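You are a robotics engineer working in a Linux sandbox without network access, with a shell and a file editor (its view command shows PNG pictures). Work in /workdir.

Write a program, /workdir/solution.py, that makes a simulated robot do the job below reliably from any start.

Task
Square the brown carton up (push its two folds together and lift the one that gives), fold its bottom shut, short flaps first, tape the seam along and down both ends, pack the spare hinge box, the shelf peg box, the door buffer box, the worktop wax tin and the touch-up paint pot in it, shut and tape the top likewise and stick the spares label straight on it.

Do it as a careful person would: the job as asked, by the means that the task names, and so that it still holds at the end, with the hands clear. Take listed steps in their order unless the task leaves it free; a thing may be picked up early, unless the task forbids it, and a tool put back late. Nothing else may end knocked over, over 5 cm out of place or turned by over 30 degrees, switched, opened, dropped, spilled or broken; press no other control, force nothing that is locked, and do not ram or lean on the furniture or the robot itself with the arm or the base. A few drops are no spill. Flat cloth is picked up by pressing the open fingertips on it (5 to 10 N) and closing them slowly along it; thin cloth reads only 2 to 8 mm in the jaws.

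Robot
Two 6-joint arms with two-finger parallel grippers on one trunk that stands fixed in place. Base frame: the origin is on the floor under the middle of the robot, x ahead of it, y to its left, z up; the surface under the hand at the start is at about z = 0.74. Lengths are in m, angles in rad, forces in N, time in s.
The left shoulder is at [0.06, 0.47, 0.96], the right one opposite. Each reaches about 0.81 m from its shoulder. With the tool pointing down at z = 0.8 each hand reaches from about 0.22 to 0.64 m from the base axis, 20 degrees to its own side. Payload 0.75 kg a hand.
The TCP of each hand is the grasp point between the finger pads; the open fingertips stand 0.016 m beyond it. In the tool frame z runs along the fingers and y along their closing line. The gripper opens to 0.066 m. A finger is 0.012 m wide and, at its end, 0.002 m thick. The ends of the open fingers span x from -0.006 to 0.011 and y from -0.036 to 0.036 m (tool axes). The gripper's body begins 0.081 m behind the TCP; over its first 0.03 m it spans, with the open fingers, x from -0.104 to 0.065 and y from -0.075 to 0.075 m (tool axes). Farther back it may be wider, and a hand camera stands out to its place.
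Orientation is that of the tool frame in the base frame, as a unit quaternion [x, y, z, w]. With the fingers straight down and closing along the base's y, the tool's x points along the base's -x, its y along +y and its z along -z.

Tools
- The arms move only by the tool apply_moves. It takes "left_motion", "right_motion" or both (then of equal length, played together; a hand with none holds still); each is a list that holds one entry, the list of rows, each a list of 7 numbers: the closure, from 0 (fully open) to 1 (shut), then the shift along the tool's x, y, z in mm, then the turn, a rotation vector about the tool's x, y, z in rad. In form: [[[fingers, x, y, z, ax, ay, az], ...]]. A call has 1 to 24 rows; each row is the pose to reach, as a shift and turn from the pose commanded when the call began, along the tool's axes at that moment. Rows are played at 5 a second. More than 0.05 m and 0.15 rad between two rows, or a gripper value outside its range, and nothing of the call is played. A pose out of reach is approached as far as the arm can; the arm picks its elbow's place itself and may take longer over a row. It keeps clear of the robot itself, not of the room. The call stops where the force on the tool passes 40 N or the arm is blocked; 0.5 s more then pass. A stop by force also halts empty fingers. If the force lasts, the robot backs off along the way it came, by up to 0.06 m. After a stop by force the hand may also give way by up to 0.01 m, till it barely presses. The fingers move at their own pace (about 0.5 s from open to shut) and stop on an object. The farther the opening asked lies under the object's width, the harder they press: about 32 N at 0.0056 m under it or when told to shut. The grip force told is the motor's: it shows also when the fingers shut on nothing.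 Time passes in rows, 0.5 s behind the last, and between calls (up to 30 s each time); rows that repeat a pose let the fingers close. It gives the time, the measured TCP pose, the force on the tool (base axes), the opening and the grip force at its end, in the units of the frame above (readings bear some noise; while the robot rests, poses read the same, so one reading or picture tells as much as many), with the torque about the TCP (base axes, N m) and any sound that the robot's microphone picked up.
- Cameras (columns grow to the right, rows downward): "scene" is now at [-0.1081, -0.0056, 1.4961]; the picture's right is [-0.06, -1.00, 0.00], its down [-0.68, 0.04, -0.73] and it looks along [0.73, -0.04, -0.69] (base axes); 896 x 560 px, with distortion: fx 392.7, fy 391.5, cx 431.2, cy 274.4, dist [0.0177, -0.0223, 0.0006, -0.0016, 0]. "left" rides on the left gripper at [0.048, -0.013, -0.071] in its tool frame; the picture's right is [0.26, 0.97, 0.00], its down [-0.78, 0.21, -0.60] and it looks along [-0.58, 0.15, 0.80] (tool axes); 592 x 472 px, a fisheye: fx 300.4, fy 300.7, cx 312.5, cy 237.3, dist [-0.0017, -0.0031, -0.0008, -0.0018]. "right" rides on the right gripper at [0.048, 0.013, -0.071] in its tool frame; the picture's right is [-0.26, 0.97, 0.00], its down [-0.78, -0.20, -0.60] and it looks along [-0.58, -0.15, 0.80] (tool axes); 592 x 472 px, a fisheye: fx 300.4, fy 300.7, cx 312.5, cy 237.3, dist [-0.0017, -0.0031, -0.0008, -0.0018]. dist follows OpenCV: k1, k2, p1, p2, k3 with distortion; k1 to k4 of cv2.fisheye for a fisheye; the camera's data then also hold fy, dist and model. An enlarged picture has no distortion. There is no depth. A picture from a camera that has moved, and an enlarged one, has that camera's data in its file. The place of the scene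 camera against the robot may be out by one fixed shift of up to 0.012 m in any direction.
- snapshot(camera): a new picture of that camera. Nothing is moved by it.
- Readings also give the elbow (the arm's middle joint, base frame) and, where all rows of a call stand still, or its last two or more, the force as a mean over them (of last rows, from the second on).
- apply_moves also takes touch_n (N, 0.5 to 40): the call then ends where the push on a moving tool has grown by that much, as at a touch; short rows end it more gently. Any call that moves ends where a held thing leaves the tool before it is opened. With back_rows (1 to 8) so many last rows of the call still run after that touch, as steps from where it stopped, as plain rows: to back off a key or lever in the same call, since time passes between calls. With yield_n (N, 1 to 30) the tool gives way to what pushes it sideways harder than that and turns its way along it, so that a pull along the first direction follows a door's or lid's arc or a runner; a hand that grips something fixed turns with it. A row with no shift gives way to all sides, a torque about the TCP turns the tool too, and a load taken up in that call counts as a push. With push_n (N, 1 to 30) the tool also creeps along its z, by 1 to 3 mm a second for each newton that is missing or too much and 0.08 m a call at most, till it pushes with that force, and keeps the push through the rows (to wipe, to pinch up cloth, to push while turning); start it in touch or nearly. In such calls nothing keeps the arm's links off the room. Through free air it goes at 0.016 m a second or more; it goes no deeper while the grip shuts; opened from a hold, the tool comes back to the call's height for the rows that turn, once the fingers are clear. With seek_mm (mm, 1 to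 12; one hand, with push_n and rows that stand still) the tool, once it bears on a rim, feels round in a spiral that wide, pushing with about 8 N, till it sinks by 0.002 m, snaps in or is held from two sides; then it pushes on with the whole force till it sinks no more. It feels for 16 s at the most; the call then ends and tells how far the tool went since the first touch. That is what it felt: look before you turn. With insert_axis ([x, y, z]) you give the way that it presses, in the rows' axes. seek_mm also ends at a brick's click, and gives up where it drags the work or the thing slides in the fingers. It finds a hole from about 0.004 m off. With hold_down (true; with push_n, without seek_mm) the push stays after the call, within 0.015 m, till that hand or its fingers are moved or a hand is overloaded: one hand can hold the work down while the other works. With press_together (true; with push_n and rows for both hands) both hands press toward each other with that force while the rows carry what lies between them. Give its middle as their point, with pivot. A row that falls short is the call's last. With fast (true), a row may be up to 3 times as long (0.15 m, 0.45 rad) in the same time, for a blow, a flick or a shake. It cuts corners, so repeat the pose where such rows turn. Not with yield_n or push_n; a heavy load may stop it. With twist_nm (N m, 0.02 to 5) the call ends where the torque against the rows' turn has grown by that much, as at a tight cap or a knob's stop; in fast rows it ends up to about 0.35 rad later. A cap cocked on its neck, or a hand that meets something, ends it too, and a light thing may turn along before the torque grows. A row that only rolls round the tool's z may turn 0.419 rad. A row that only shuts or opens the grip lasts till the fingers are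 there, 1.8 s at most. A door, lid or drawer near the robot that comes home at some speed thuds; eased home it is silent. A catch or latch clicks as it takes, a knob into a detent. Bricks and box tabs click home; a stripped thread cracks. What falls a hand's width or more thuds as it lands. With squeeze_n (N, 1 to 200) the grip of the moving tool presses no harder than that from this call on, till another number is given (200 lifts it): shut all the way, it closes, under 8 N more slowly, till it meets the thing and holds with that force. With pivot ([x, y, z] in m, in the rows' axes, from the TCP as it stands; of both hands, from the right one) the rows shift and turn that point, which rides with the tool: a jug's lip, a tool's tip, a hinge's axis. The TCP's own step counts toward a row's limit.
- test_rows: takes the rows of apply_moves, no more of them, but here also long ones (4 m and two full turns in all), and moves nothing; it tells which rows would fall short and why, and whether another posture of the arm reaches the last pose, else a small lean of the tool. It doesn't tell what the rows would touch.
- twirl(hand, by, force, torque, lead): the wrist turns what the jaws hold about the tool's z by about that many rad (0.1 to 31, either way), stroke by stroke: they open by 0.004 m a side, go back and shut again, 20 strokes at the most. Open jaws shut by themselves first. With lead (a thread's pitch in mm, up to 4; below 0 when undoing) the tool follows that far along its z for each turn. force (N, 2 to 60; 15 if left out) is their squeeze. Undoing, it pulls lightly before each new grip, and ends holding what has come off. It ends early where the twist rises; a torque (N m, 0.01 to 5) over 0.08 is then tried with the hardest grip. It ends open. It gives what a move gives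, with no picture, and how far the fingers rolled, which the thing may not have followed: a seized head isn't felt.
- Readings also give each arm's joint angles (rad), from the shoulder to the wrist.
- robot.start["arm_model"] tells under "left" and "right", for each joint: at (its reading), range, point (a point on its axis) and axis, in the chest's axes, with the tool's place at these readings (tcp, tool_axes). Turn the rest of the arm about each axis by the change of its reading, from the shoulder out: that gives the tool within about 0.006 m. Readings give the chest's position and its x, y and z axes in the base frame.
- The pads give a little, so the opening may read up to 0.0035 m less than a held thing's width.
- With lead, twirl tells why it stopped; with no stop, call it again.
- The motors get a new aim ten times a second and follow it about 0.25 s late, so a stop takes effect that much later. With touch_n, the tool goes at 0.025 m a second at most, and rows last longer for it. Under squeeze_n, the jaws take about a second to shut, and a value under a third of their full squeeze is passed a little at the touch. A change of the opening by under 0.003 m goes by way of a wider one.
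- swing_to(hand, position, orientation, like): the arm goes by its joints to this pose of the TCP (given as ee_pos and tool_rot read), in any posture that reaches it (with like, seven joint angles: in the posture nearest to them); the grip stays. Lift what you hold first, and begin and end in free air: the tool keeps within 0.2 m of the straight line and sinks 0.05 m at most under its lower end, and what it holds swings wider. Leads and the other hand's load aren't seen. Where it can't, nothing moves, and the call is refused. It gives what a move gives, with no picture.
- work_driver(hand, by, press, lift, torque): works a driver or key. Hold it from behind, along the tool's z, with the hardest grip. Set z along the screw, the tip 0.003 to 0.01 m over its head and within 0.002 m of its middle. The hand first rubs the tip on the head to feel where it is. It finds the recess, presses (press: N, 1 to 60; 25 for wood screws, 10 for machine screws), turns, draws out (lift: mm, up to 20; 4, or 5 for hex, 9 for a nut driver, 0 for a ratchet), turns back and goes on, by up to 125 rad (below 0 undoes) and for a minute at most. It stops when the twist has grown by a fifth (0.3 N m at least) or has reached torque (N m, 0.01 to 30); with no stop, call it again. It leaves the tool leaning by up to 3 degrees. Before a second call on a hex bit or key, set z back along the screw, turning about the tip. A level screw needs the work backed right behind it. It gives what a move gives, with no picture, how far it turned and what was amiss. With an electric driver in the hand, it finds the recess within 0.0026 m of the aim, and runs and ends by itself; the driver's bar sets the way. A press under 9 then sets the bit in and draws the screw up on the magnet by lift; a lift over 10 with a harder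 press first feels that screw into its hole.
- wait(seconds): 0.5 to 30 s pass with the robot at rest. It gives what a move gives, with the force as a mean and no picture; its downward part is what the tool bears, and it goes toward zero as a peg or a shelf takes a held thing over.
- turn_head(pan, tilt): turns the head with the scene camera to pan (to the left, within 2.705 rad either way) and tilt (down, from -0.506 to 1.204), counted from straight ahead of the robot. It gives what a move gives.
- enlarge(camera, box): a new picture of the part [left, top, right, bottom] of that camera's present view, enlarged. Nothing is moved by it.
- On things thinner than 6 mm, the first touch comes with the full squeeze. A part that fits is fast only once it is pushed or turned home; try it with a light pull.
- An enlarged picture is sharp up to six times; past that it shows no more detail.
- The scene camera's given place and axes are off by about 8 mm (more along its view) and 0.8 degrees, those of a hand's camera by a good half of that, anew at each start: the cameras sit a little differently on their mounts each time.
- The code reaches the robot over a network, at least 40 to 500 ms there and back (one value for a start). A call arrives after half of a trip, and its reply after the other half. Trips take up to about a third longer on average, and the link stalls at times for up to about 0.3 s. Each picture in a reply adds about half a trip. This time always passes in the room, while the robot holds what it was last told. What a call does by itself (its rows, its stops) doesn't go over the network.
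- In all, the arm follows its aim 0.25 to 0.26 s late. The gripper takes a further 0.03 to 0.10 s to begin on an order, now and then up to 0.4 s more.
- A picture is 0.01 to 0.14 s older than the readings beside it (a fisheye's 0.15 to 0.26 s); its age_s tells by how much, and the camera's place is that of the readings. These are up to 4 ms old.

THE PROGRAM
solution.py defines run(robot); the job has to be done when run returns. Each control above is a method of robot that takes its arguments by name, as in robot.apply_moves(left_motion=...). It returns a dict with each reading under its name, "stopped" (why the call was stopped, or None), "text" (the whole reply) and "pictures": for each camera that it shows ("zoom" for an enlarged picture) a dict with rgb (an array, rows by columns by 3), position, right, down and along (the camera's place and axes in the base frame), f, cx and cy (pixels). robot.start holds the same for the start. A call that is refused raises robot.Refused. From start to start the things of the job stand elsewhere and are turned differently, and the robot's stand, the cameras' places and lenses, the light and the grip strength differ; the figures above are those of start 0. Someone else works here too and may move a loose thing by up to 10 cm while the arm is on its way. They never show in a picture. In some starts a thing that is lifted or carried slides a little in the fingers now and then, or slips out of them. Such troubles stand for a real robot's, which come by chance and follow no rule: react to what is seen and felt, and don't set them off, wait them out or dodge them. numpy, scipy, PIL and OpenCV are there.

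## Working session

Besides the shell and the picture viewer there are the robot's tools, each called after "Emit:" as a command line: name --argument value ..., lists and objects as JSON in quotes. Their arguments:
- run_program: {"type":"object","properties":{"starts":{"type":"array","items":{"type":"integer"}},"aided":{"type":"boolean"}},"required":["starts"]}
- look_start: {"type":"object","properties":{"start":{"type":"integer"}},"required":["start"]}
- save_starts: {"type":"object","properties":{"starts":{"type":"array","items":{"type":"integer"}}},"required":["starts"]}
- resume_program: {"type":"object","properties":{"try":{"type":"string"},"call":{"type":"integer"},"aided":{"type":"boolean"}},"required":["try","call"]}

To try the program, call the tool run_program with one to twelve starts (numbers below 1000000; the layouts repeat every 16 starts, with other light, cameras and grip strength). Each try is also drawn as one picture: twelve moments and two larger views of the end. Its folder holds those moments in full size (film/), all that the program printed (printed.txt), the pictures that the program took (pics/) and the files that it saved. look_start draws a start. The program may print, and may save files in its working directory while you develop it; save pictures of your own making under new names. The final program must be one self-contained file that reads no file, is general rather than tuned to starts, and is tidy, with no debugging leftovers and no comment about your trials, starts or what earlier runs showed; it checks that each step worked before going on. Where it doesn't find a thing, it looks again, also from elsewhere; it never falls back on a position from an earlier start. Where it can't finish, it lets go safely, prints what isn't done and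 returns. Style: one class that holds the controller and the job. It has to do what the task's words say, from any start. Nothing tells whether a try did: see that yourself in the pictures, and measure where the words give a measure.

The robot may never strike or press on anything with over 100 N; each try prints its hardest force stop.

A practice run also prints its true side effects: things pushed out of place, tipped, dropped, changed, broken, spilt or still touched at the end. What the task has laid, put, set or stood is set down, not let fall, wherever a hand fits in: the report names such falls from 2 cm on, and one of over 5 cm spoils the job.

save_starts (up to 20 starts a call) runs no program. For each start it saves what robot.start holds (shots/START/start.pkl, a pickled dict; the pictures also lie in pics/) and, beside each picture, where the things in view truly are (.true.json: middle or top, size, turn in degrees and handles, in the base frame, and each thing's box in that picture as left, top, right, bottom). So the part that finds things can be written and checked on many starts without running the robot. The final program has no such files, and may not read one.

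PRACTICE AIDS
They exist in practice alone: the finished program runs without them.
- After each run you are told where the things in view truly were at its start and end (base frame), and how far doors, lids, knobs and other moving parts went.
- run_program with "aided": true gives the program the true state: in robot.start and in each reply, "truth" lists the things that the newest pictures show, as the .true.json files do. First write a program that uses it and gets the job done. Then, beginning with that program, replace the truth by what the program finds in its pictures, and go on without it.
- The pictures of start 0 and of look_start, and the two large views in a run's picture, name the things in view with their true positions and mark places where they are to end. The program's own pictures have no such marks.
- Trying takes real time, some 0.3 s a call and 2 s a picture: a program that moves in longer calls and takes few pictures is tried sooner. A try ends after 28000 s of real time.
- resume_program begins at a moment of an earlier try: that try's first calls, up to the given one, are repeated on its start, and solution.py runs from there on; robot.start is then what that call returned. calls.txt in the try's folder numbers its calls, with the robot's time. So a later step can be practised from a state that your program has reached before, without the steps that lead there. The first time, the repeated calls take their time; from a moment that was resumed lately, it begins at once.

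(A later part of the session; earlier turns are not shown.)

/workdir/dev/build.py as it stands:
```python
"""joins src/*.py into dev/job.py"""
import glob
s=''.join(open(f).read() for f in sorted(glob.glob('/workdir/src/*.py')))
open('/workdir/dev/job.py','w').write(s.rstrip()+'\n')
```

View /workdir/tmp/m.png

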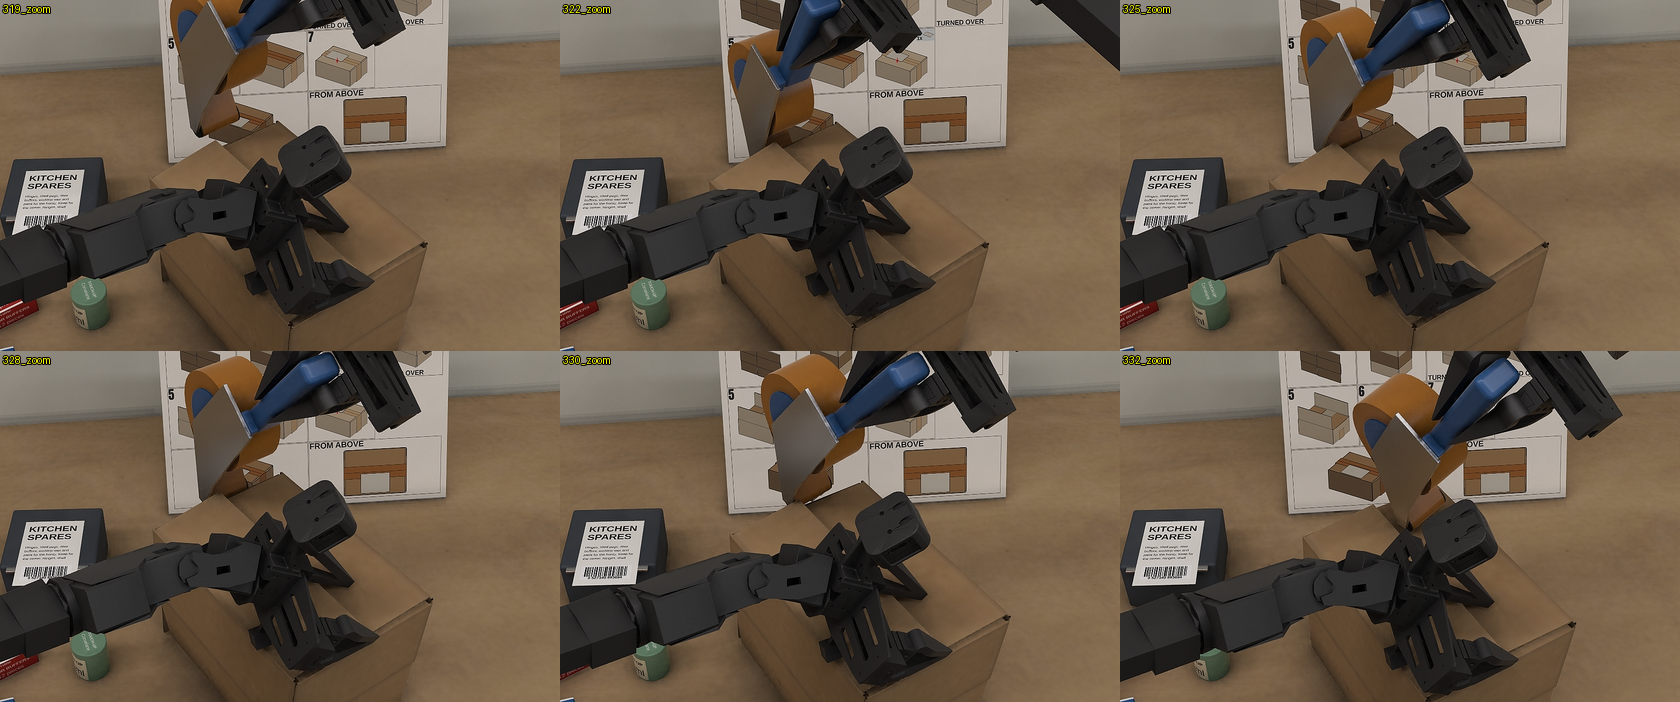

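```bash
cd /workdir; ls; ls dev src; wc -l src/* dev/*.py; cat solution.py
```

```text
dev
pics
runs
shots
solution.py
src
start0
tmp
dev:
__pycache__
base.py
box.py
build.py
ctl.py
dev.py
dry.py
gun.py
job.py
kin.py
lag.py
lag2.py
layouts.py
mont.py
p
rect.py
scan1.py
scan2.py
steps.py

src:
00_head.py
10_geom.py
30_motion.py
   23 src/00_head.py
  186 src/10_geom.py
  200 src/30_motion.py
  168 dev/base.py
    8 dev/box.py
    4 dev/build.py
  136 dev/ctl.py
   69 dev/dev.py
   41 dev/dry.py
   19 dev/gun.py
  408 dev/job.py
   47 dev/kin.py
   23 dev/lag.py
   35 dev/lag2.py
   26 dev/layouts.py
   21 dev/mont.py
   13 dev/rect.py
   11 dev/scan1.py
   17 dev/scan2.py
   87 dev/steps.py
 1542 total
import sys; sys.path.insert(0,'/workdir/dev')
from steps import *
def run(robot):
    s=Dev(robot,('048',259)); V=[0.47,-0.14,0.95]; s.view(V,0.25); O,f,n=geo(s)
    g=lambda x,h,p: gunat(O+x*f+h*Z,D(p),f)
    W=[g(0.15,0.03,50),g(0.15,-0.05,66),g(0.132,-0.05,66),g(0.132,-0.025,60),g(0.132,0,52),g(0.1285,0.0085,52),g(0.12,0.012,52),g(0.07,0.012,56),g(0.02,0.012,60)]
    push=[0*f,0*f,-5*f,-5*f,-5*f,-4*f-4*Z,-8*Z,-8*Z,-8*Z]
    s.travel('right',W+[g(-0.132,0.012,47),g(-0.132,-0.075,47),g(-0.132,-0.075,68)]); rshow(s,'over',O,f); s.view(V,0.25)
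    for k in range(1,9):
        s.go('right',W[k],step=0.006,push=push[k]); rshow(s,k,O,f)
        if k in (2,4,6,7,8): s.view(V,0.25)
    print([l for l in s.now['text'].split('\n') if not l.startswith(('left_','right_'))])
```

```bash
cd /workdir; cat src/00_head.py src/10_geom.py
```

```text
"""Squares, shuts, tapes, packs and labels a folding carton with two arms."""
import re

import cv2
import numpy as np
from scipy import ndimage
from scipy.optimize import least_squares
from scipy.spatial.transform import Rotation

X, Y, Z = np.eye(3)
HANDS = ("left", "right")
rad = np.radians

# The arms: shoulders, links, joint ranges, and how far each joint trails its aim.
SHOULDER = {"left": np.array([0.06, 0.47, 0.96]), "right": np.array([0.06, -0.47, 0.96])}
UPPER, CRANK, FORE, HAND = np.hypot(0.3, 0.06), np.arctan2(0.06, 0.3), 0.3, 0.2
Q_MIN = np.array([-3.054, -1.815, 0.035, -3.054, -1.832, -3.054])
Q_MAX = np.array([3.054, 1.221, 3.106, 3.054, 2.199, 3.054])
FRICTION = np.array([0.005, 0.0098, 0.0088, 0.0036, 0.0032, 0.006])
GIVE = np.array([0.003, 0.003, 0.0065, 0.011, 0.012, 0.04])
FLANGE = np.array([[0.0, 0, 1], [0, 1, 0], [-1, 0, 0]])
TIP, JAW, TABLE = 0.016, 0.066, 0.74


class Trouble(Exception):
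    """A step did not work."""


class Slip(Trouble):
    """What a hand held has left it."""


# ---- poses (4 x 4 matrices) ----

def unit(v):
    return np.asarray(v, float) / np.linalg.norm(v)


def heading(yaw):
    return np.array([np.cos(yaw), np.sin(yaw), 0.0])


def wrap(angle, period=2 * np.pi):
    return (angle + period / 2) % period - period / 2


def pose(place, axes=np.eye(3)):
    T = np.eye(4)
    T[:3, :3], T[:3, 3] = axes, place
    return T


def flat(place, yaw):
    return pose(place, Rotation.from_rotvec(yaw * Z).as_matrix())


def yaw_of(T):
    return np.arctan2(T[1, 0], T[0, 0])


def tool(place, fingers, closing):
    """The tool with its TCP at place, from the way the fingers point and close."""
    z = unit(fingers)
    y = unit(closing - z * (closing @ z))
    return pose(place, np.column_stack([np.cross(y, z), y, z]))


def tip(place, fingers, closing, side=0.0):
    """Likewise with the fingertips at place, or the one that stands side off the middle."""
    return along(tool(place, fingers, closing), [0, side, -TIP])


def shift(T, by):
    return pose(T[:3, 3] + by, T[:3, :3])


def along(T, by):
    return shift(T, T[:3, :3] @ np.asarray(by, float))


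def turned(T, axis, angle, about):
    R = Rotation.from_rotvec(axis * angle).as_matrix()
    return pose(about + R @ (T[:3, 3] - about), R @ T[:3, :3])


def put(T, points):
    return np.asarray(points, float) @ T[:3, :3].T + T[:3, 3]


def inverse(T):
    return np.linalg.inv(T)


def turn_between(A, B):
    return Rotation.from_matrix(B[:3, :3] @ A[:3, :3].T).as_rotvec()


def between(A, B, t):
    R = Rotation.from_rotvec(turn_between(A, B) * t).as_matrix()
    return pose(A[:3, 3] * (1 - t) + B[:3, 3] * t, R @ A[:3, :3])


def steps(A, B, step, turn):
    far = np.linalg.norm(A[:3, 3] - B[:3, 3]) / step
    return max(1, int(np.ceil(max(far, np.linalg.norm(turn_between(A, B)) / turn) - 1e-6)))


def box_distance(T, half, points):
    out = np.abs((points - T[:3, 3]) @ T[:3, :3]) - half
    return np.linalg.norm(np.maximum(out, 0), axis=-1) + np.minimum(out.max(axis=-1), 0)


# ---- arm kinematics ----

def links(hand, q):
    """Elbow, wrist, forearm axes and tool axes for one or many sets of joint angles."""
    q = np.asarray(q)
    upper = Rotation.from_euler("ZY", q[..., :2]).as_matrix()
    fore = Rotation.from_euler("ZY", np.stack([q[..., 0], q[..., 1] + q[..., 2] - np.pi / 2], -1)).as_matrix()
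    elbow = SHOULDER[hand] + upper @ [0.06, 0, 0.3]
    axes = fore @ Rotation.from_euler("XYX", q[..., 3:]).as_matrix() @ FLANGE
    return elbow, elbow + FORE * fore[..., 0], fore, axes


def forward(hand, q):
    _, wrist, _, axes = links(hand, q)
    return pose(wrist + HAND * axes[:, 2], axes)


def postures(hand, T):
    """The two sets of joint angles that give a tool pose; none if it is too far."""
    w = T[:3, 3] - HAND * T[:3, 2] - SHOULDER[hand]
    d = np.linalg.norm(w)
    if not 0.05 < d < UPPER + FORE - 1e-4:
        return []
    q0 = np.arctan2(w[1], w[0])
    q1 = np.arccos(w[2] / d) - np.arccos((UPPER ** 2 + d * d - FORE ** 2) / (2 * UPPER * d)) - CRANK
    q2 = np.pi - np.arccos((UPPER ** 2 + FORE ** 2 - d * d) / (2 * UPPER * FORE)) + CRANK
    c0, s0, c, s = np.cos(q0), np.sin(q0), np.sin(q1 + q2), -np.cos(q1 + q2)
    M = np.array([[c0 * c, s0 * c, -s], [-s0, c0, 0], [c0 * s, s0 * s, c]]) @ T[:3, :3] @ FLANGE.T
    bend = np.arccos(np.clip(M[0, 0], -1, 1))
    return [np.array([q0, q1, q2, np.arctan2(k * M[1, 0], -k * M[2, 0]), k * bend,
                      np.arctan2(k * M[0, 1], k * M[0, 2])]) for k in (1, -1)]


def nearest_posture(hand, T, q):
    return min(postures(hand, T), key=lambda p: np.abs(p - q).sum(), default=None)


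def leeway(q):
    """How far a posture is from the joints' ends and from the stretched arm, in rad."""
    return min((q - Q_MIN).min(), (Q_MAX - q).min(), q[2] - CRANK - 0.2)


def follow(hand, path, q):
    """The postures along a path of poses, from q on, and their least leeway."""
    track, least = [q], leeway(q)
    for A, B in zip(path, path[1:]):
        n = steps(A, B, 0.04, 0.15)
        for i in range(1, n + 1):
            q = nearest_posture(hand, between(A, B, i / n) if i < n else B, track[-1])
            if q is None:
                return -9.0, np.array(track)
            least = min(least, leeway(q), 0.9 - np.abs(q - track[-1]).max())
            track.append(q)
    return least, np.array(track)


def best_track(hand, path):
    tracks = [follow(hand, path, q) for q in postures(hand, path[0])]
    return max(tracks, key=lambda t: t[0], default=(-9.0, None))


def levers(hand, q, point):
    """Rows that turn a force at point into the torque on each joint."""
    elbow, wrist, fore, axes = links(hand, q)
    pitch = fore[:, 1] * np.cos(q[3]) + fore[:, 2] * np.sin(q[3])
    pivots = np.array([SHOULDER[hand], SHOULDER[hand], elbow, wrist, wrist, wrist])
    return np.cross([Z, fore[:, 1], fore[:, 1], fore[:, 0], pitch, axes[:, 2]], point - pivots)


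def sag(hand, q):
    """How far the arm's own weight bends each joint."""
    elbow, wrist, _, axes = links(hand, q)
    out = heading(q[0])
    e, w = (elbow - SHOULDER[hand]) @ out, (wrist - SHOULDER[hand]) @ out
    p = w + HAND * axes[:, 2] @ out
    lift = levers(hand, q, wrist + HAND * axes[:, 2])[:, 2]
    return np.array([0, 0.0195 * w + 0.022 * e + 0.0136 * p, 0.021 * (w - e) + 0.008 * (p - e),
                     -0.044 * lift[3], -0.025 * lift[4], 0])


def hand_balls(closure):
    """The gripper as balls (x, y, z, radius) in the tool frame."""
    g = JAW / 2 * (1 - closure)
    pairs = [(0.002, g + 0.002, 0.009, 0.007), (0.002, g + 0.007, -0.012, 0.012), (0, g + 0.012, -0.035, 0.018),
             (0, g + 0.014, -0.062, 0.024), (0, 0.047, -0.108, 0.031)]
    middle = [(0, 0, -0.11, 0.036), (0.05, 0, -0.08, 0.017), (-0.05, 0, -0.125, 0.022), (-0.083, 0, -0.108, 0.03),
              (0, 0, -0.155, 0.036), (0, 0, -HAND, 0.042)]
    return np.array([(x, k * y, z, r) for x, y, z, r in pairs for k in (1, -1)] + middle)


def arm_balls(hand, q, balls):
    """Middles and radii of the arm's balls for many postures, given those that ride with the tool."""
    elbow, wrist, _, axes = links(hand, q)
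    riding = wrist[:, None] + (balls[:, :3] + HAND * Z) @ axes.transpose(0, 2, 1)
    fore = elbow[:, None] + np.array([0, 0.2, 0.4, 0.6, 0.8])[:, None] * (wrist - elbow)[:, None]
    return np.concatenate([riding, fore], axis=1), np.r_[balls[:, 3], 0.055, 0.045, 0.04, 0.04, 0.04]
```

```bash
cd /workdir; cat src/30_motion.py
```

```text
class Packer:
    """The controller and the job."""

    def __init__(self, robot):
        self.robot, self.now = robot, robot.start
        self.rng = np.random.default_rng(0)
        self.aim, self.q, self.lead, self.sent, self.closure, self.load = {}, {}, {}, {}, {}, {}
        self.push, self.nose = {}, {hand: TIP * Z for hand in HANDS}
        self.things = {"trunk": (pose([-0.07, 0, 0.4]), np.array([0.265, 0.75, 0.445]))}
        for hand in HANDS:
            self.closure[hand] = 0.0
            self.settle(hand)
            self.sent[hand] = forward(hand, self.q[hand] - sag(hand, self.q[hand]))

    # ---- readings ----

    def call(self, name, **arguments):
        reply = getattr(self.robot, name)(**arguments)
        if "left_ee_pos" in reply:
            self.now = reply
        return reply

    def at(self, hand):
        return pose(self.now[hand + "_ee_pos"], Rotation.from_quat(self.now[hand + "_tool_rot"]).as_matrix())

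    def joints(self, hand):
        q = np.delete(self.now[hand + "_joint angles"], 2)
        return q * [-1, 1, 1, -1, 1, -1] if hand == "left" else q

    def gap(self, hand):
        return self.now[hand + "_finger_gap"]

    def lag(self, hand):
        return self.at(hand)[:3, 3] - self.aim[hand][:3, 3]

    def settle(self, hand):
        """Take the measured pose for the aim."""
        self.aim[hand] = self.sent[hand] = self.at(hand)
        self.q[hand], self.lead[hand], self.push[hand] = self.joints(hand), np.zeros(6), np.zeros(3)

    def true_up(self, hand):
        """In free air the tool stands at its aim; if it is far off, the record of the command is wrong."""
        if steps(self.at(hand), self.aim[hand], 0.008, 0.06) > 1:
            aim, offset = self.aim[hand], inverse(self.aim[hand]) @ self.sent[hand]
            self.settle(hand)
            self.sent[hand] = self.sent[hand] @ offset
            self.go(hand, aim, step=0.02, turn=0.08)

    # ---- moves ----

    def command(self, hand, q, force):
        """What to send for a posture, aiming off for friction, weight and the force to be given."""
        self.lead[hand] = np.clip(self.lead[hand] + 4 * (q - self.q[hand]), -FRICTION, FRICTION)
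        self.q[hand], self.aim[hand], self.push[hand] = q, forward(hand, q), force
        torque = levers(hand, q, put(self.aim[hand], self.nose[hand])) @ force
        if hand in self.load:
            weight, balls = self.load[hand]
            torque += weight * levers(hand, q, put(self.aim[hand], balls[0, :3]))[:, 2]
        return forward(hand, q + self.lead[hand] - sag(hand, q) + GIVE * torque)

    def play(self, tracks, **options):
        """Send each hand through its postures and forces, one a row."""
        poses = {hand: [self.sent[hand]] for hand in tracks}
        for row in zip(*tracks.values()):
            goals = {hand: self.command(hand, *entry) for hand, entry in zip(tracks, row)}
            n = max(steps(poses[hand][-1], T, 0.048, 0.145) for hand, T in goals.items())
            for hand, T in goals.items():
                poses[hand] += [between(poses[hand][-1], T, i / n) for i in range(1, n + 1)]
        for first in range(1, len(poses[hand]), 24):
            for hand, sent in poses.items():
                rows = inverse(self.sent[hand]) @ np.array(sent[first:first + 24])
                options[hand + "_motion"] = [np.c_[np.full(len(rows), self.closure[hand]), 1000 * rows[:, :3, 3],
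                                                   Rotation.from_matrix(rows[:, :3, :3]).as_rotvec()].tolist()]
                self.sent[hand] = sent[first + len(rows) - 1]
            reply = self.call("apply_moves", **options)
            short = [float(far) for far in re.findall(r"short by ([0-9.]+) m", reply["text"])]
            if reply["stopped"] or max(short, default=0) > 0.008:
                for hand in tracks:
                    self.settle(hand)
                why = reply["stopped"] or "out of reach"
                raise (Slip if "left the tool" in why else Trouble)("a move fell short: " + why)

    def move(self, paths, step=0.03, turn=0.1, rest=0, push=None, **options):
        """Straight moves through the poses given for each hand, the hands in step.

        push gives, for a hand, the force that it is to bear on the work with: one for all poses or one for each.
        """
        paths = {h: [p] if isinstance(p, np.ndarray) else list(p) for h, p in paths.items()}
        forces = {h: np.broadcast_to((push or {}).get(h, 0.0), (len(p), 3)) for h, p in paths.items()}
        tracks, last = {h: [(self.q[h], self.push[h])] for h in paths}, dict(self.aim)
        for k, leg in enumerate(zip(*paths.values())):
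            n = max(max(steps(last[h], T, step, turn), int(np.linalg.norm(forces[h][k] - tracks[h][-1][1]) / 3))
                    for h, T in zip(paths, leg))
            for hand, T in zip(paths, leg):
                before = tracks[hand][-1][1]
                for t in np.arange(1, n + 1) / n:
                    q = nearest_posture(hand, between(last[hand], T, t), tracks[hand][-1][0])
                    if q is None or (q < Q_MIN).any() or (q > Q_MAX).any():
                        raise Trouble(f"the {hand} hand cannot reach {T[:3, 3].round(2)}")
                    tracks[hand].append((q, before + t * (forces[hand][k] - before)))
                last[hand] = T
        self.play({h: t[1:] + t[-1:] * rest for h, t in tracks.items()}, **options)

    def go(self, hand, path, push=0.0, **options):
        self.move({hand: path}, push={hand: push}, **options)

    def by(self, hand, offset, **options):
        self.go(hand, shift(self.aim[hand], offset), **options)

    def grip(self, closure, *hands, **options):
        self.closure.update({hand: float(closure) for hand in hands})
        self.play({hand: [(self.q[hand], self.push[hand])] * 3 for hand in hands}, **options)

    def balls(self, hand, closure=None):
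        balls = hand_balls(self.closure[hand] if closure is None else closure)
        return np.vstack([balls, self.load[hand][1]]) if hand in self.load else balls

    def clearances(self, hand, track, closure=None, without=()):
        """For each posture, how far the arm and its load stay from each thing in the room."""
        points, radii = arm_balls(hand, np.atleast_2d(track), self.balls(hand, closure))
        gaps = [points[..., 2] - TABLE]
        gaps += [box_distance(*box, points) for name, box in self.things.items() if name not in without]
        other = HANDS[hand == "left"]
        if other not in without:
            others, their_radii = arm_balls(other, self.q[other][None], self.balls(other))
            gaps.append((np.linalg.norm(points[:, :, None] - others[0], axis=-1) - their_radii).min(axis=-1))
        return (np.array(gaps) - radii).min(axis=-1).T

    def route(self, hand, goal):
        """Corners of a free way to a posture, found by growing a tree from each end."""
        start = self.q[hand]
        need = np.minimum(self.clearances(hand, [start, goal]).min(axis=0) - 0.002, 0.03)

        def free(a, b):
            track = np.linspace(a, b, int(np.abs(b - a).max() / 0.03) + 2)
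            blocked = (self.clearances(hand, track) < need).any(axis=1)
            return (True, b) if not blocked.any() else (False, track[max(blocked.argmax() - 2, 0)])

        if free(start, goal)[0]:
            return [start, goal]
        low = np.maximum(np.minimum(start, goal) - 0.7, Q_MIN + 0.1)
        high = np.minimum(np.maximum(start, goal) + 0.7, Q_MAX - 0.1)
        low[2] = max(low[2], 0.5)
        trees = [[[start]], [[goal]]]
        for count in range(1500):
            target, tips = self.rng.uniform(low, high), {}
            for side in (count % 2, 1 - count % 2):
                branch = min(trees[side], key=lambda way: np.linalg.norm(way[-1] - target))
                joined, target = free(branch[-1], target)
                tips[side] = branch + [target]
                trees[side].append(tips[side])
            if joined:
                way = tips[0] + tips[1][::-1]
                way = np.vstack([np.linspace(a, b, 4, endpoint=False) for a, b in zip(way, way[1:])] + [goal])
                corners = [0]
                while corners[-1] < len(way) - 1:
                    i = corners[-1]
                    corners.append(next((j for j in range(len(way) - 1, i, -1) if free(way[i], way[j])[0]), i + 1))
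                return way[corners]
        raise Trouble(f"no free way for the {hand} hand")

    def travel(self, hand, path):
        """Go round everything to the first pose of path, in a posture that can follow the rest."""
        path = [path] if isinstance(path, np.ndarray) else path
        tracks = [follow(hand, path, q) for q in postures(hand, path[0])]
        tracks = [t for t in tracks if t[0] > 0]
        if not tracks:
            raise Trouble(f"the {hand} hand cannot reach {path[0][:3, 3].round(2)}")
        goal = max(tracks, key=lambda t: min(t[0], 0.3) - 0.02 * np.abs(t[1][0] - self.q[hand]).sum())[1][0]
        corners, track = self.route(hand, goal), []
        for a, b in zip(corners, corners[1:]):
            n = int(np.abs(b - a).max() / 0.12) + 1
            while True:
                poses = [forward(hand, q) for q in np.linspace(a, b, n + 1)]
                if all(steps(A, B, 0.036, 0.115) == 1 for A, B in zip(poses, poses[1:])):
                    break
                n += 1 + n // 8
            track += list(np.linspace(a, b, n + 1)[1:])
        self.play({hand: [(q, np.zeros(3)) for q in track]})
        if np.abs(self.joints(hand) - goal).max() > 0.5:
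            self.q[hand] = self.joints(hand)
            if follow(hand, path, self.q[hand])[0] < 0:
                raise Trouble(f"the {hand} wrist turned the other way")
        self.true_up(hand)

    def choose(self, hand, paths, closure=None, without=(), near=0.02, table=True):
        """Of many paths, listed from the most wanted on, the index of the best that the arm can follow."""
        best, most = None, -np.inf
        for i, path in enumerate(paths):
            room, track = best_track(hand, path)
            if room > 0.02:
                gap = self.clearances(hand, track, closure, without)[:, 0 if table else 1:].min()
                score = min(room, 0.3) + 30 * min(gap, near) - 0.1 * i / len(paths)
                if gap > 0 and score > most:
                    best, most = i, score
        if best is None:
            raise Trouble(f"the {hand} hand has no room near {paths[0][-1][:3, 3].round(2)}")
        return best
```

```bash
cd /workdir; cat dev/dev.py dev/steps.py
```

```text
"""development wrapper round job.Packer: state per call, truth, debug pictures"""
import sys,os,glob,pickle,json,time; sys.path.insert(0,'/workdir/dev')
import build
from job import *
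import job
np.set_printoptions(precision=4,suppress=True,linewidth=170)
from base import project as proj0
D=np.radians
class Dev(Packer):
    SKIP=('robot','now','n')
    def __init__(s,robot,resume=None):
        s.n=0; s.truth={}; s.st={}
        Packer.__init__(s,robot); s.settruth(robot.start)
        if resume and robot.start['clock']>0:
            s.n=resume[1]; st={}
            with open(glob.glob(f'/workdir/runs/{resume[0]}*/state.pkl')[0],'rb') as fh:
                while True:
                    try: k,v=pickle.load(fh); st[k]=v
                    except Exception: break
            for k in sorted(st):
                if k<s.n:
                    with open('state.pkl','ab') as g: pickle.dump((k,st[k]),g)
            s.__dict__.update(pickle.loads(st[s.n]))
    def settruth(s,r):
        if isinstance(r.get('truth'),list):
            s.truth={t['name']:t for t in r['truth']}; s.st.setdefault('seen',{}).update(s.truth)
    def save(s):
        with open('state.pkl','ab') as f: pickle.dump((s.n,pickle.dumps({k:v for k,v in s.__dict__.items() if k not in s.SKIP})),f)
    def call(s,name,**kw):
        s.n+=1; r=Packer.call(s,name,**kw)
        if name in('snapshot','enlarge'): s.settruth(r)
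        s.save(); return r
    def mark(s,tag): s.save(); print(f'== {tag} [{s.n}]')
    def show(s,tag='',hands=HANDS):
        o=f'[{s.n}] {tag}'
        for h in ([hands] if isinstance(hands,str) else hands):
            o+=f' | {h[0]} {s.at(h)[:3,3].round(3)} e{(s.lag(h)*1000).round(1)} {np.degrees(np.linalg.norm(turn_between(s.at(h),s.aim[h]))):.1f}d F{np.round(s.now[h+"_ft_force"])} g{s.gap(h)*1000:.1f}'
        for l in s.now['text'].split('\n'):
            if not l.startswith(('clock','left_','right_','chest','head pan','left joints','right joints','stops so')) and 'f, cx and cy' not in l: o+=' // '+l
        print(o)
    def view(s,P,half=0.3,quiet=False):
        pic=s.st.get('scenepic')
        if pic is None: pic=s.st['scenepic']={k:v for k,v in s.call('snapshot',camera='scene')['pictures']['scene'].items() if k!='rgb'}
        uv=proj0(pic,P)[0]; w=half*pic['f']/np.linalg.norm(np.array(P)-pic['position']); h=w*0.75
        z=s.call('enlarge',camera='scene',box=[int(v) for v in (max(uv[0]-w,0),max(uv[1]-h,0),min(uv[0]+w,896),min(uv[1]+h,560))])
        if not quiet: s.tsum()
        return z['pictures']['zoom']
    def tsum(s):
        T=s.truth; g=lambda n:T.get("brown carton "+n,{}).get("now"); c=T.get("brown carton")
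        f=lambda e:" ".join(k[0].upper()+str(g(k+" "+e+" flap")) for k in ("left","right","front","back") if g(k+" "+e+" flap") is not None)
        print(f"   T[{s.n}] wall",s.wall(),"| bot",f("bottom"),"| top",f("top"),"|","" if not c else (c["centre"],c["yaw"],c["tilt"]))
    def wall(s):
        g=lambda n:s.truth.get("brown carton "+n,{}).get("now")
        return g("left wall") or g("right wall") or (g("back wall") and round(180-g("back wall"),1))
    def true_things(s):
        for n,t in s.st['seen'].items():
            if 'size' in t and 'centre' in t and not n.startswith('brown') and n!='spares label':
                s.things[n]=(flat(t['centre'],D(t['yaw'])),np.array(t['size'])/2)
    def lying(s):
        t=s.truth['brown carton']; a=heading(D(t['yaw'])); return np.array([*t['centre'][:2],0.74]),a,np.cross(Z,a)
    def choose(s,hand,paths,closure=None,without=(),**kw):
        try: return Packer.choose(s,hand,paths,closure,without,**kw)
        except Trouble:
            names=['table']+[n for n in s.things if n not in without]+['other']
            for p in paths[:8]:
                room,tr=best_track(hand,p)
                c=None if tr is None else s.clearances(hand,tr,closure,without).min(axis=0)
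                print('# room',round(room,2),None if tr is None else (len(tr),{n:round(float(v),3) for n,v in zip(names,c) if v<0.01}))
            raise
from dev import *
def park(s):
    s.things['wall']=(pose([0.9,0,1.0]),np.array([0.1,1,0.5]))
    s.travel('left',tool([0.3,0.45,1.08],-Z,Y)); s.travel('right',tool([0.28,-0.62,1.08],-Z,Y))
    s.call('snapshot',camera='scene'); s.true_things()
def flatbox(s,C,a,h=0.013): s.things['carton']=(flat(C+0.085*a+h/2*Z,np.arctan2(a[1],a[0])),np.array([0.205,0.135,h/2]))
def crack(s,C,a,b,top=40):
    flatbox(s,C,a); tl=D(30); tr=D(58)
    L=tip(C-0.008*a-0.15*b,-Z*np.cos(tl)+b*np.sin(tl),-a); R=tip(C+0.305*a-0.075*b,-Z*np.cos(tr)-a*np.sin(tr),Z,0.034)
    s.grip(1,'left'); s.travel('right',[shift(R,0.05*Z),R]); s.travel('left',[shift(L,0.04*Z),L])
    s.move({'left':shift(L,0.004*Z),'right':shift(R,0.0005*Z)},step=0.01)
    s.by('left',-0.012*Z,step=0.005); L=shift(L,Z*(s.at('left')[2,3]+0.0005-L[2,3])); s.go('left',L,step=0.005)
    s.by('right',-0.035*a,step=0.004); s.by('left',0.026*b,step=0.004); s.by('left',-0.018*Z,step=0.004)
    R=s.aim['right']
    s.go('right',[shift(R,0.155*((np.cos(t)-1)*a+(np.sin(t)-0.035)*Z)) for t in D(np.linspace(2,top,5)[1:])],step=0.015)
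def foldhand(O,a,ph,hmin=0.13):
    w=np.array([0.24+0.17*np.cos(ph),0.17*np.sin(ph)]); d=np.linalg.norm(w); h=max(w[1],hmin) if ph<np.pi/2 else w[1]
    el=np.arcsin(h/d)-np.arctan2(w[1],w[0])+ph/2; z=-a*np.cos(el)-Z*np.sin(el)
    return tip(O+a*np.sqrt(d*d-h*h)+(h+0.004)*Z+z*min(0.075,0.028/np.tan(ph/2)),z,Z)
def kframe(p,a,h): return pose(p,np.column_stack([a,h,np.cross(a,h)]))
def standup(s,C,a,b,ph,goal,a1):
    e=np.array([np.cos(ph),0,np.sin(ph)]); K0=along(kframe(C+0.002*Z,a,b),0.085*e); K2=kframe([*goal,0.74+0.135],a1,-Z)
    s.things['carton']=(K0,np.array([0.12+0.085*e[0],0.135,0.087*e[2]]))
    path=[shift(K0,0.03*Z)]+[between(K0,K2,t) for t in np.linspace(0,1,7)[1:]]
    for T,z in zip(path[1:],(0.90,0.92,0.925,0.925,0.92,0.895)): T[2,3]=z
    path.append(K2); c=[]
    for p in (35,40,45,50):
      for sg in (1,-1):
        g=tool([0.12,-0.108,0],np.cos(D(p))*Y-np.sin(D(p))*e,sg*np.cross(Y,e))
        P=[along(K0@g,[0,0,-0.06]),K0@g]+[K@g for K in path]; c.append(P+[along(P[-1],[0,0,-0.05])])
    P=c[s.choose('right',c,0.4,('carton',))]
    s.grip(0.3,'right'); s.travel('right',P); s.go('right',P[1],step=0.015); s.grip(1,'right'); s.show('grip','right')
    s.go('right',P[2:-2]); s.go('right',P[-2],step=0.005); s.grip(0.3,'right'); s.go('right',P[-1],step=0.015)
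    s.things['carton']=(K2,np.array([0.12+0.085*e[0],0.135,0.087*e[2]]))
def tube(s,base=0.74):
    """corners FL,FR,BR,BL of the standing tube from truth"""
    t=s.st['seen']['brown carton']; a=heading(D(t['yaw'])); up=s.st.get('up',-1); n=np.cross(a,up*Z); ph=D(s.wall() or s.st.get('ph',90)); s.st['ph']=np.degrees(ph)
    e=np.cos(ph)*a+np.sin(ph)*n; F=np.array([*t['centre'][:2],0]); c=np.array([F-0.12*a,F+0.12*a,F+0.12*a+0.17*e,F-0.12*a+0.17*e])
    return c,a,e
def flap_pt(Hn,m,ang,r,off=0.0):
    return Hn+r*(np.sin(ang)*m+np.cos(ang)*Z)+off*(-np.cos(ang)*m+np.sin(ang)*Z)
def tubethings(s,c,a,e,zh=0.925):
    s.things.pop('carton',None); n=unit(e-a*(a@e))
    for k,(p,q) in dict(F=(0,1),B=(3,2)).items():
        s.things['flap'+k]=(flat((c[p]+c[q])/2+(0.74+zh+0.084)/2*Z,np.arctan2(a[1],a[0])),np.array([0.12,0.002,(zh+0.084-0.74)/2]))
def shortpath(s,Hf,w,m,fwd,zh,top=100,d0=0.03):
    """Hf: hinge end at the held side, w: along the hinge, m: inward"""
    out=[]
    for sg in (1,-1):
      for el0 in (75,65,55):
        P=[]
        for t,off in [(0,0.035)]+[(t,0.006) for t in range(0,top+1,10)]:
            k=np.clip((t-30)/40,0,1); el=D(el0+(88-el0)*np.clip(t/90,0,1)); d=d0+(0.085-d0)*k
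            P.append(tip(flap_pt(Hf+d*w+zh*Z,m,D(t),0.062,off*np.cos(D(min(t,90)))),fwd*np.cos(el)-Z*np.sin(el),sg*w))
        out.append([shift(P[0],0.05*Z)]+P)
    return out[s.choose('right',out,1,near=0.01)]
def ang(s,n): return s.st['seen']['brown carton '+n]['now']
def wedgepath(Hn,m,top,w):
    P=[]
    for t in list(range(0,top+1,10)):
        el=D(np.interp(t,[0,20,70],[30,32,88])); z=-m*np.cos(el)-Z*np.sin(el); dn=m*np.sin(el)-Z*np.cos(el)
        p=flap_pt(Hn,m,D(t),0.081)+0.025*z-0.013*dn if el+D(t)<np.pi/2 else flap_pt(Hn,m,D(t),0.06,0.004)
        P.append(tip(p,z,w))
    return [shift(P[0],0.04*Z)]+P
def farcrease(Hn,m,e,tilt=30,side=33):
    """poses by the place of the inner fingertip"""
    z=unit(-Z-np.tan(D(tilt))*m-np.tan(D(side))*e); T=tool([0,0,0],z,m)
    if T[:3,0]@e<0: T=tool([0,0,0],z,-m)
    y=T[:3,1]*np.sign(T[:3,1]@m)
    return lambda x,h,g=0.066: shift(T,Hn+x*m+h*Z-0.016*z-y*g/2)
ROLLER=np.array([0.142,-0.051,0.0]); GRIP=tool([-0.078,-0.017,-0.004],[np.cos(D(27)),0,-np.sin(D(27))],Y)
GUN=np.array([[0.02,0,-0.004,0.03],[0.036,0.01,0,0.058],[0.142,-0.051,0.012,0.017],[0.142,-0.051,-0.012,0.017],[0.1,-0.03,0,0.03],[-0.14,-0.017,0,0.02]])
def gunat(P,pitch,fwd):
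    u=np.cos(pitch)*fwd-np.sin(pitch)*Z; v=np.sin(pitch)*fwd+np.cos(pitch)*Z
    return along(pose(P,np.column_stack([u,v,np.cross(u,v)])),-ROLLER)@GRIP
def takegun(s,G):
    T=G@GRIP; s.grip(0,'right'); s.things.pop('blue tape gun',None); s.travel('right',[shift(T,0.1*Z),T])
    s.go('right',shift(T,0.04*Z)); s.go('right',T,step=0.01); s.grip(1,'right')
    s.load['right']=(4.5,np.c_[put(inverse(GRIP),GUN[:,:3]),GUN[:,3]]); s.nose['right']=put(inverse(GRIP),ROLLER); s.by('right',0.2*Z,step=0.02)
def roller(s): return put(s.at('right'),s.nose['right'])
def holdpose(p,f,el): return tip(p,f*np.cos(D(el))-Z*np.sin(D(el)),np.cross(Z,f))
def geo(s,top=0.931):
    c,a,e=tube(s); n=np.cross(a,-Z); O=c.mean(axis=0)+top*Z; f=-a
    s.things['carton']=(flat(O-0.095*Z,np.arctan2(f[1],f[0])),np.array([0.12,0.085,0.095])); return O,f,n
def rshow(s,tag,O,f):
    d=(roller(s)-O)*1000; n=np.cross(f,Z); F=np.array(s.now['right_ft_force'])
    print(f'[{s.n}] {tag} roller {d@f:.0f} {d@n:.0f} {d[2]:.0f} F {F@f:.0f} {F@n:.0f} {F[2]:.0f}', s.now['text'].split('\n')[-1][:150] if 'sound' in s.now['text'] or 'heard' in s.now['text'] else '')
```

```bash
cd /workdir; ls runs | tail -5; ls runs/049*; tail -30 runs/049*/printed.txt; tail -20 runs/049*/calls.txt | cut -c1-200; python3 dev/mont.py last zoom 3 520
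```

```text
045_start13
046_start13
047_start13
048_start13
049_start13
calls.txt
film
film.png
pics
printed.txt
solution.py
state.pkl
   T[260] wall 89.1 | bot L90.0 R90.0 F80.9 B90.3 | top R0.6 | ([0.411, -0.066, 0.875], -151.0, 90)
[261] over roller 148 -2 25 F -2 0 -4 
   T[262] wall 89.1 | bot L90.0 R90.0 F80.9 B90.3 | top R0.6 | ([0.411, -0.066, 0.875], -151.0, 90)
[263] 1 roller 153 1 -48 F -5 1 -6 
[264] 2 roller 132 1 -57 F 12 -0 -1 
   T[265] wall 89.1 | bot L90.0 R90.0 F81.0 B90.3 | top R0.6 | ([0.407, -0.067, 0.876], -150.0, 90)
[266] 3 roller 128 1 -34 F 8 -0 -2 
[267] 4 roller 127 1 -11 F 6 -1 -2 
   T[268] wall 89.0 | bot L90.0 R90.0 F81.0 B90.3 | top R0.6 | ([0.407, -0.067, 0.876], -150.0, 90)
[269] 5 roller 122 1 -11 F 5 -2 -5 
[270] 6 roller 117 3 -8 F 10 -1 -2 
   T[271] wall 89.0 | bot L90.0 R90.0 F81.2 B90.3 | top R0.6 | ([0.406, -0.069, 0.878], -151.0, 90)
[272] 7 roller 78 7 1 F 14 1 -3 
   T[273] wall 89.4 | bot L90.0 R90.0 F81.9 B90.3 | top R0.6 | ([0.392, -0.081, 0.878], -155.0, 90)
[274] 8 roller 16 1 2 F 3 0 1 
   T[275] wall 91.6 | bot R90.4 F82.4 B90.3 | top R0.6 B-0.8 | ([0.388, -0.089, 0.876], -158.0, 90)
['clock: 621.4', "right joints allow a turn about the tool's z of: [1.571, -4.363]", 'chest position: [-0.0003, -0.0001, 0.9599]', 'chest axes: [[1.0, 0.0, 0.0003], [0.0, 1.0, 0.0], [-0.0003, 0.0, 1.0]]', 'head pan, tilt: [-0.124, 0.757]']
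256 594.4 s apply_moves
257 595.8 s apply_moves
258 597.5 s apply_moves
259 600.1 s apply_moves
260 600.3 s enlarge
261 605.6 s apply_moves
262 605.8 s enlarge
263 609.3 s apply_moves
264 610.6 s apply_moves
265 610.8 s enlarge
266 612.5 s apply_moves
267 614.4 s apply_moves
268 614.5 s enlarge
269 615.6 s apply_moves
270 616.7 s apply_moves
271 616.9 s enlarge
272 619.0 s apply_moves
273 619.2 s enlarge
274 621.4 s apply_moves
275 621.5 s enlarge
/workdir/runs/049_start13 7 (1560, 978)
```

View /workdir/tmp/m.png

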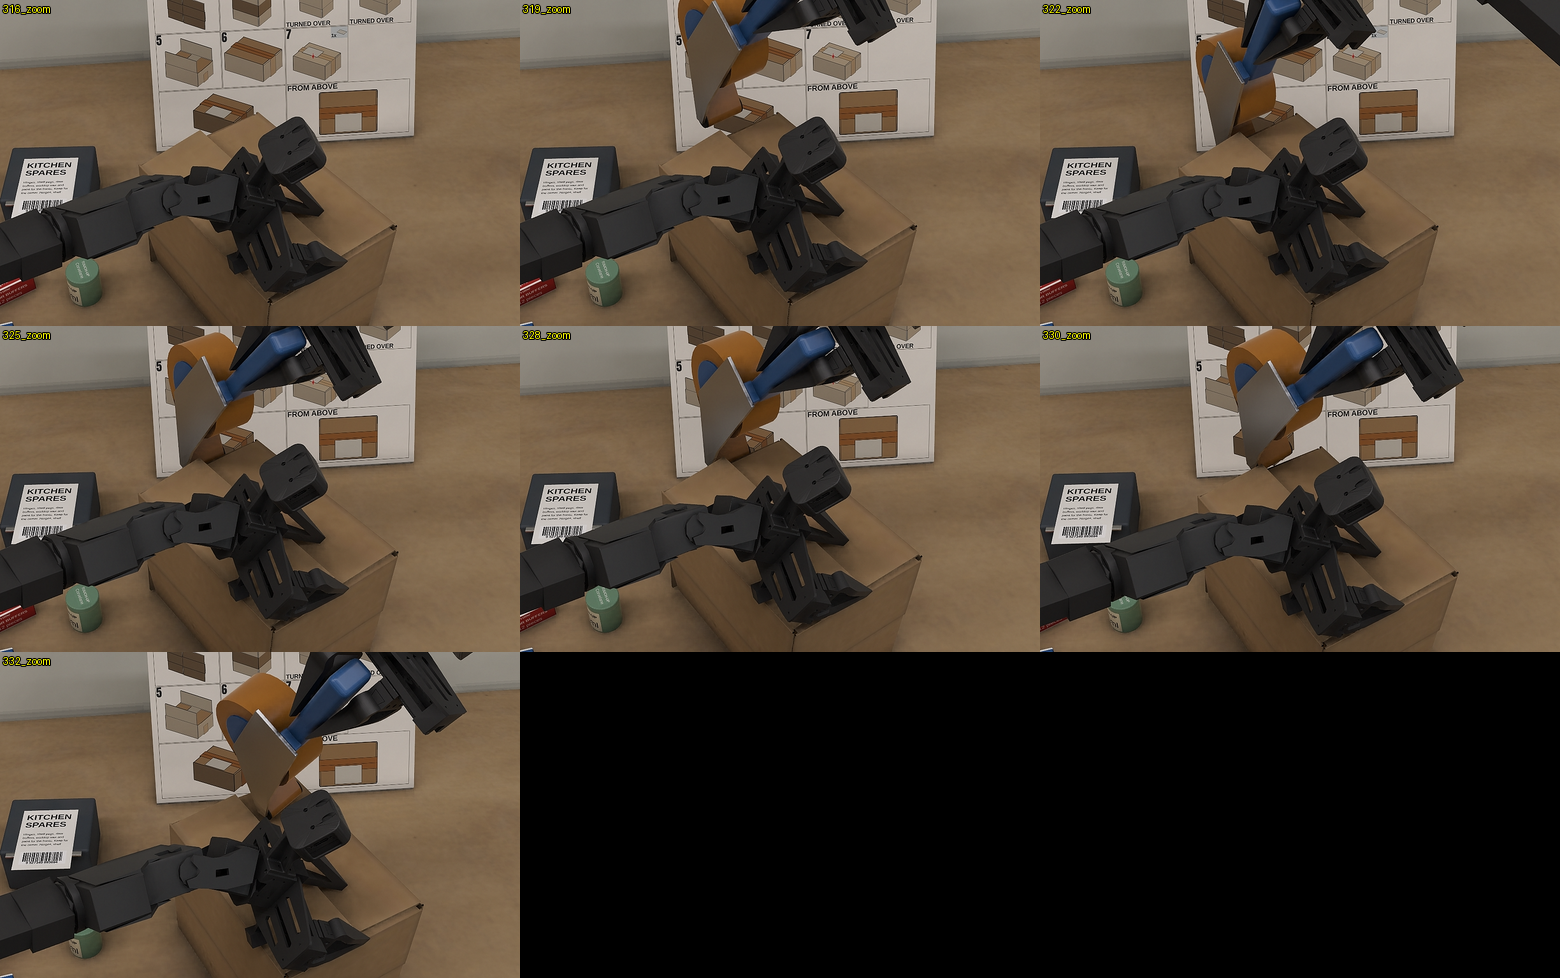

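```bash
cd /workdir; ls runs/049*/film; python3 -c "
from PIL import Image
import glob
for f in sorted(glob.glob('/workdir/runs/049*/film/*'))[-3:]+glob.glob('/workdir/runs/049*/film.png'): print(f, Image.open(f).size)"
```

```text
00_571s.png
01_571s.png
02_571s.png
03_606s.png
04_606s.png
05_606s.png
06_606s.png
07_606s.png
08_606s.png
09_622s.png
10_622s.png
11_622s.png
/workdir/runs/049_start13/film/09_622s.png (640, 400)
/workdir/runs/049_start13/film/10_622s.png (640, 400)
/workdir/runs/049_start13/film/11_622s.png (640, 400)
/workdir/runs/049_start13/film.png (1280, 1000)
```

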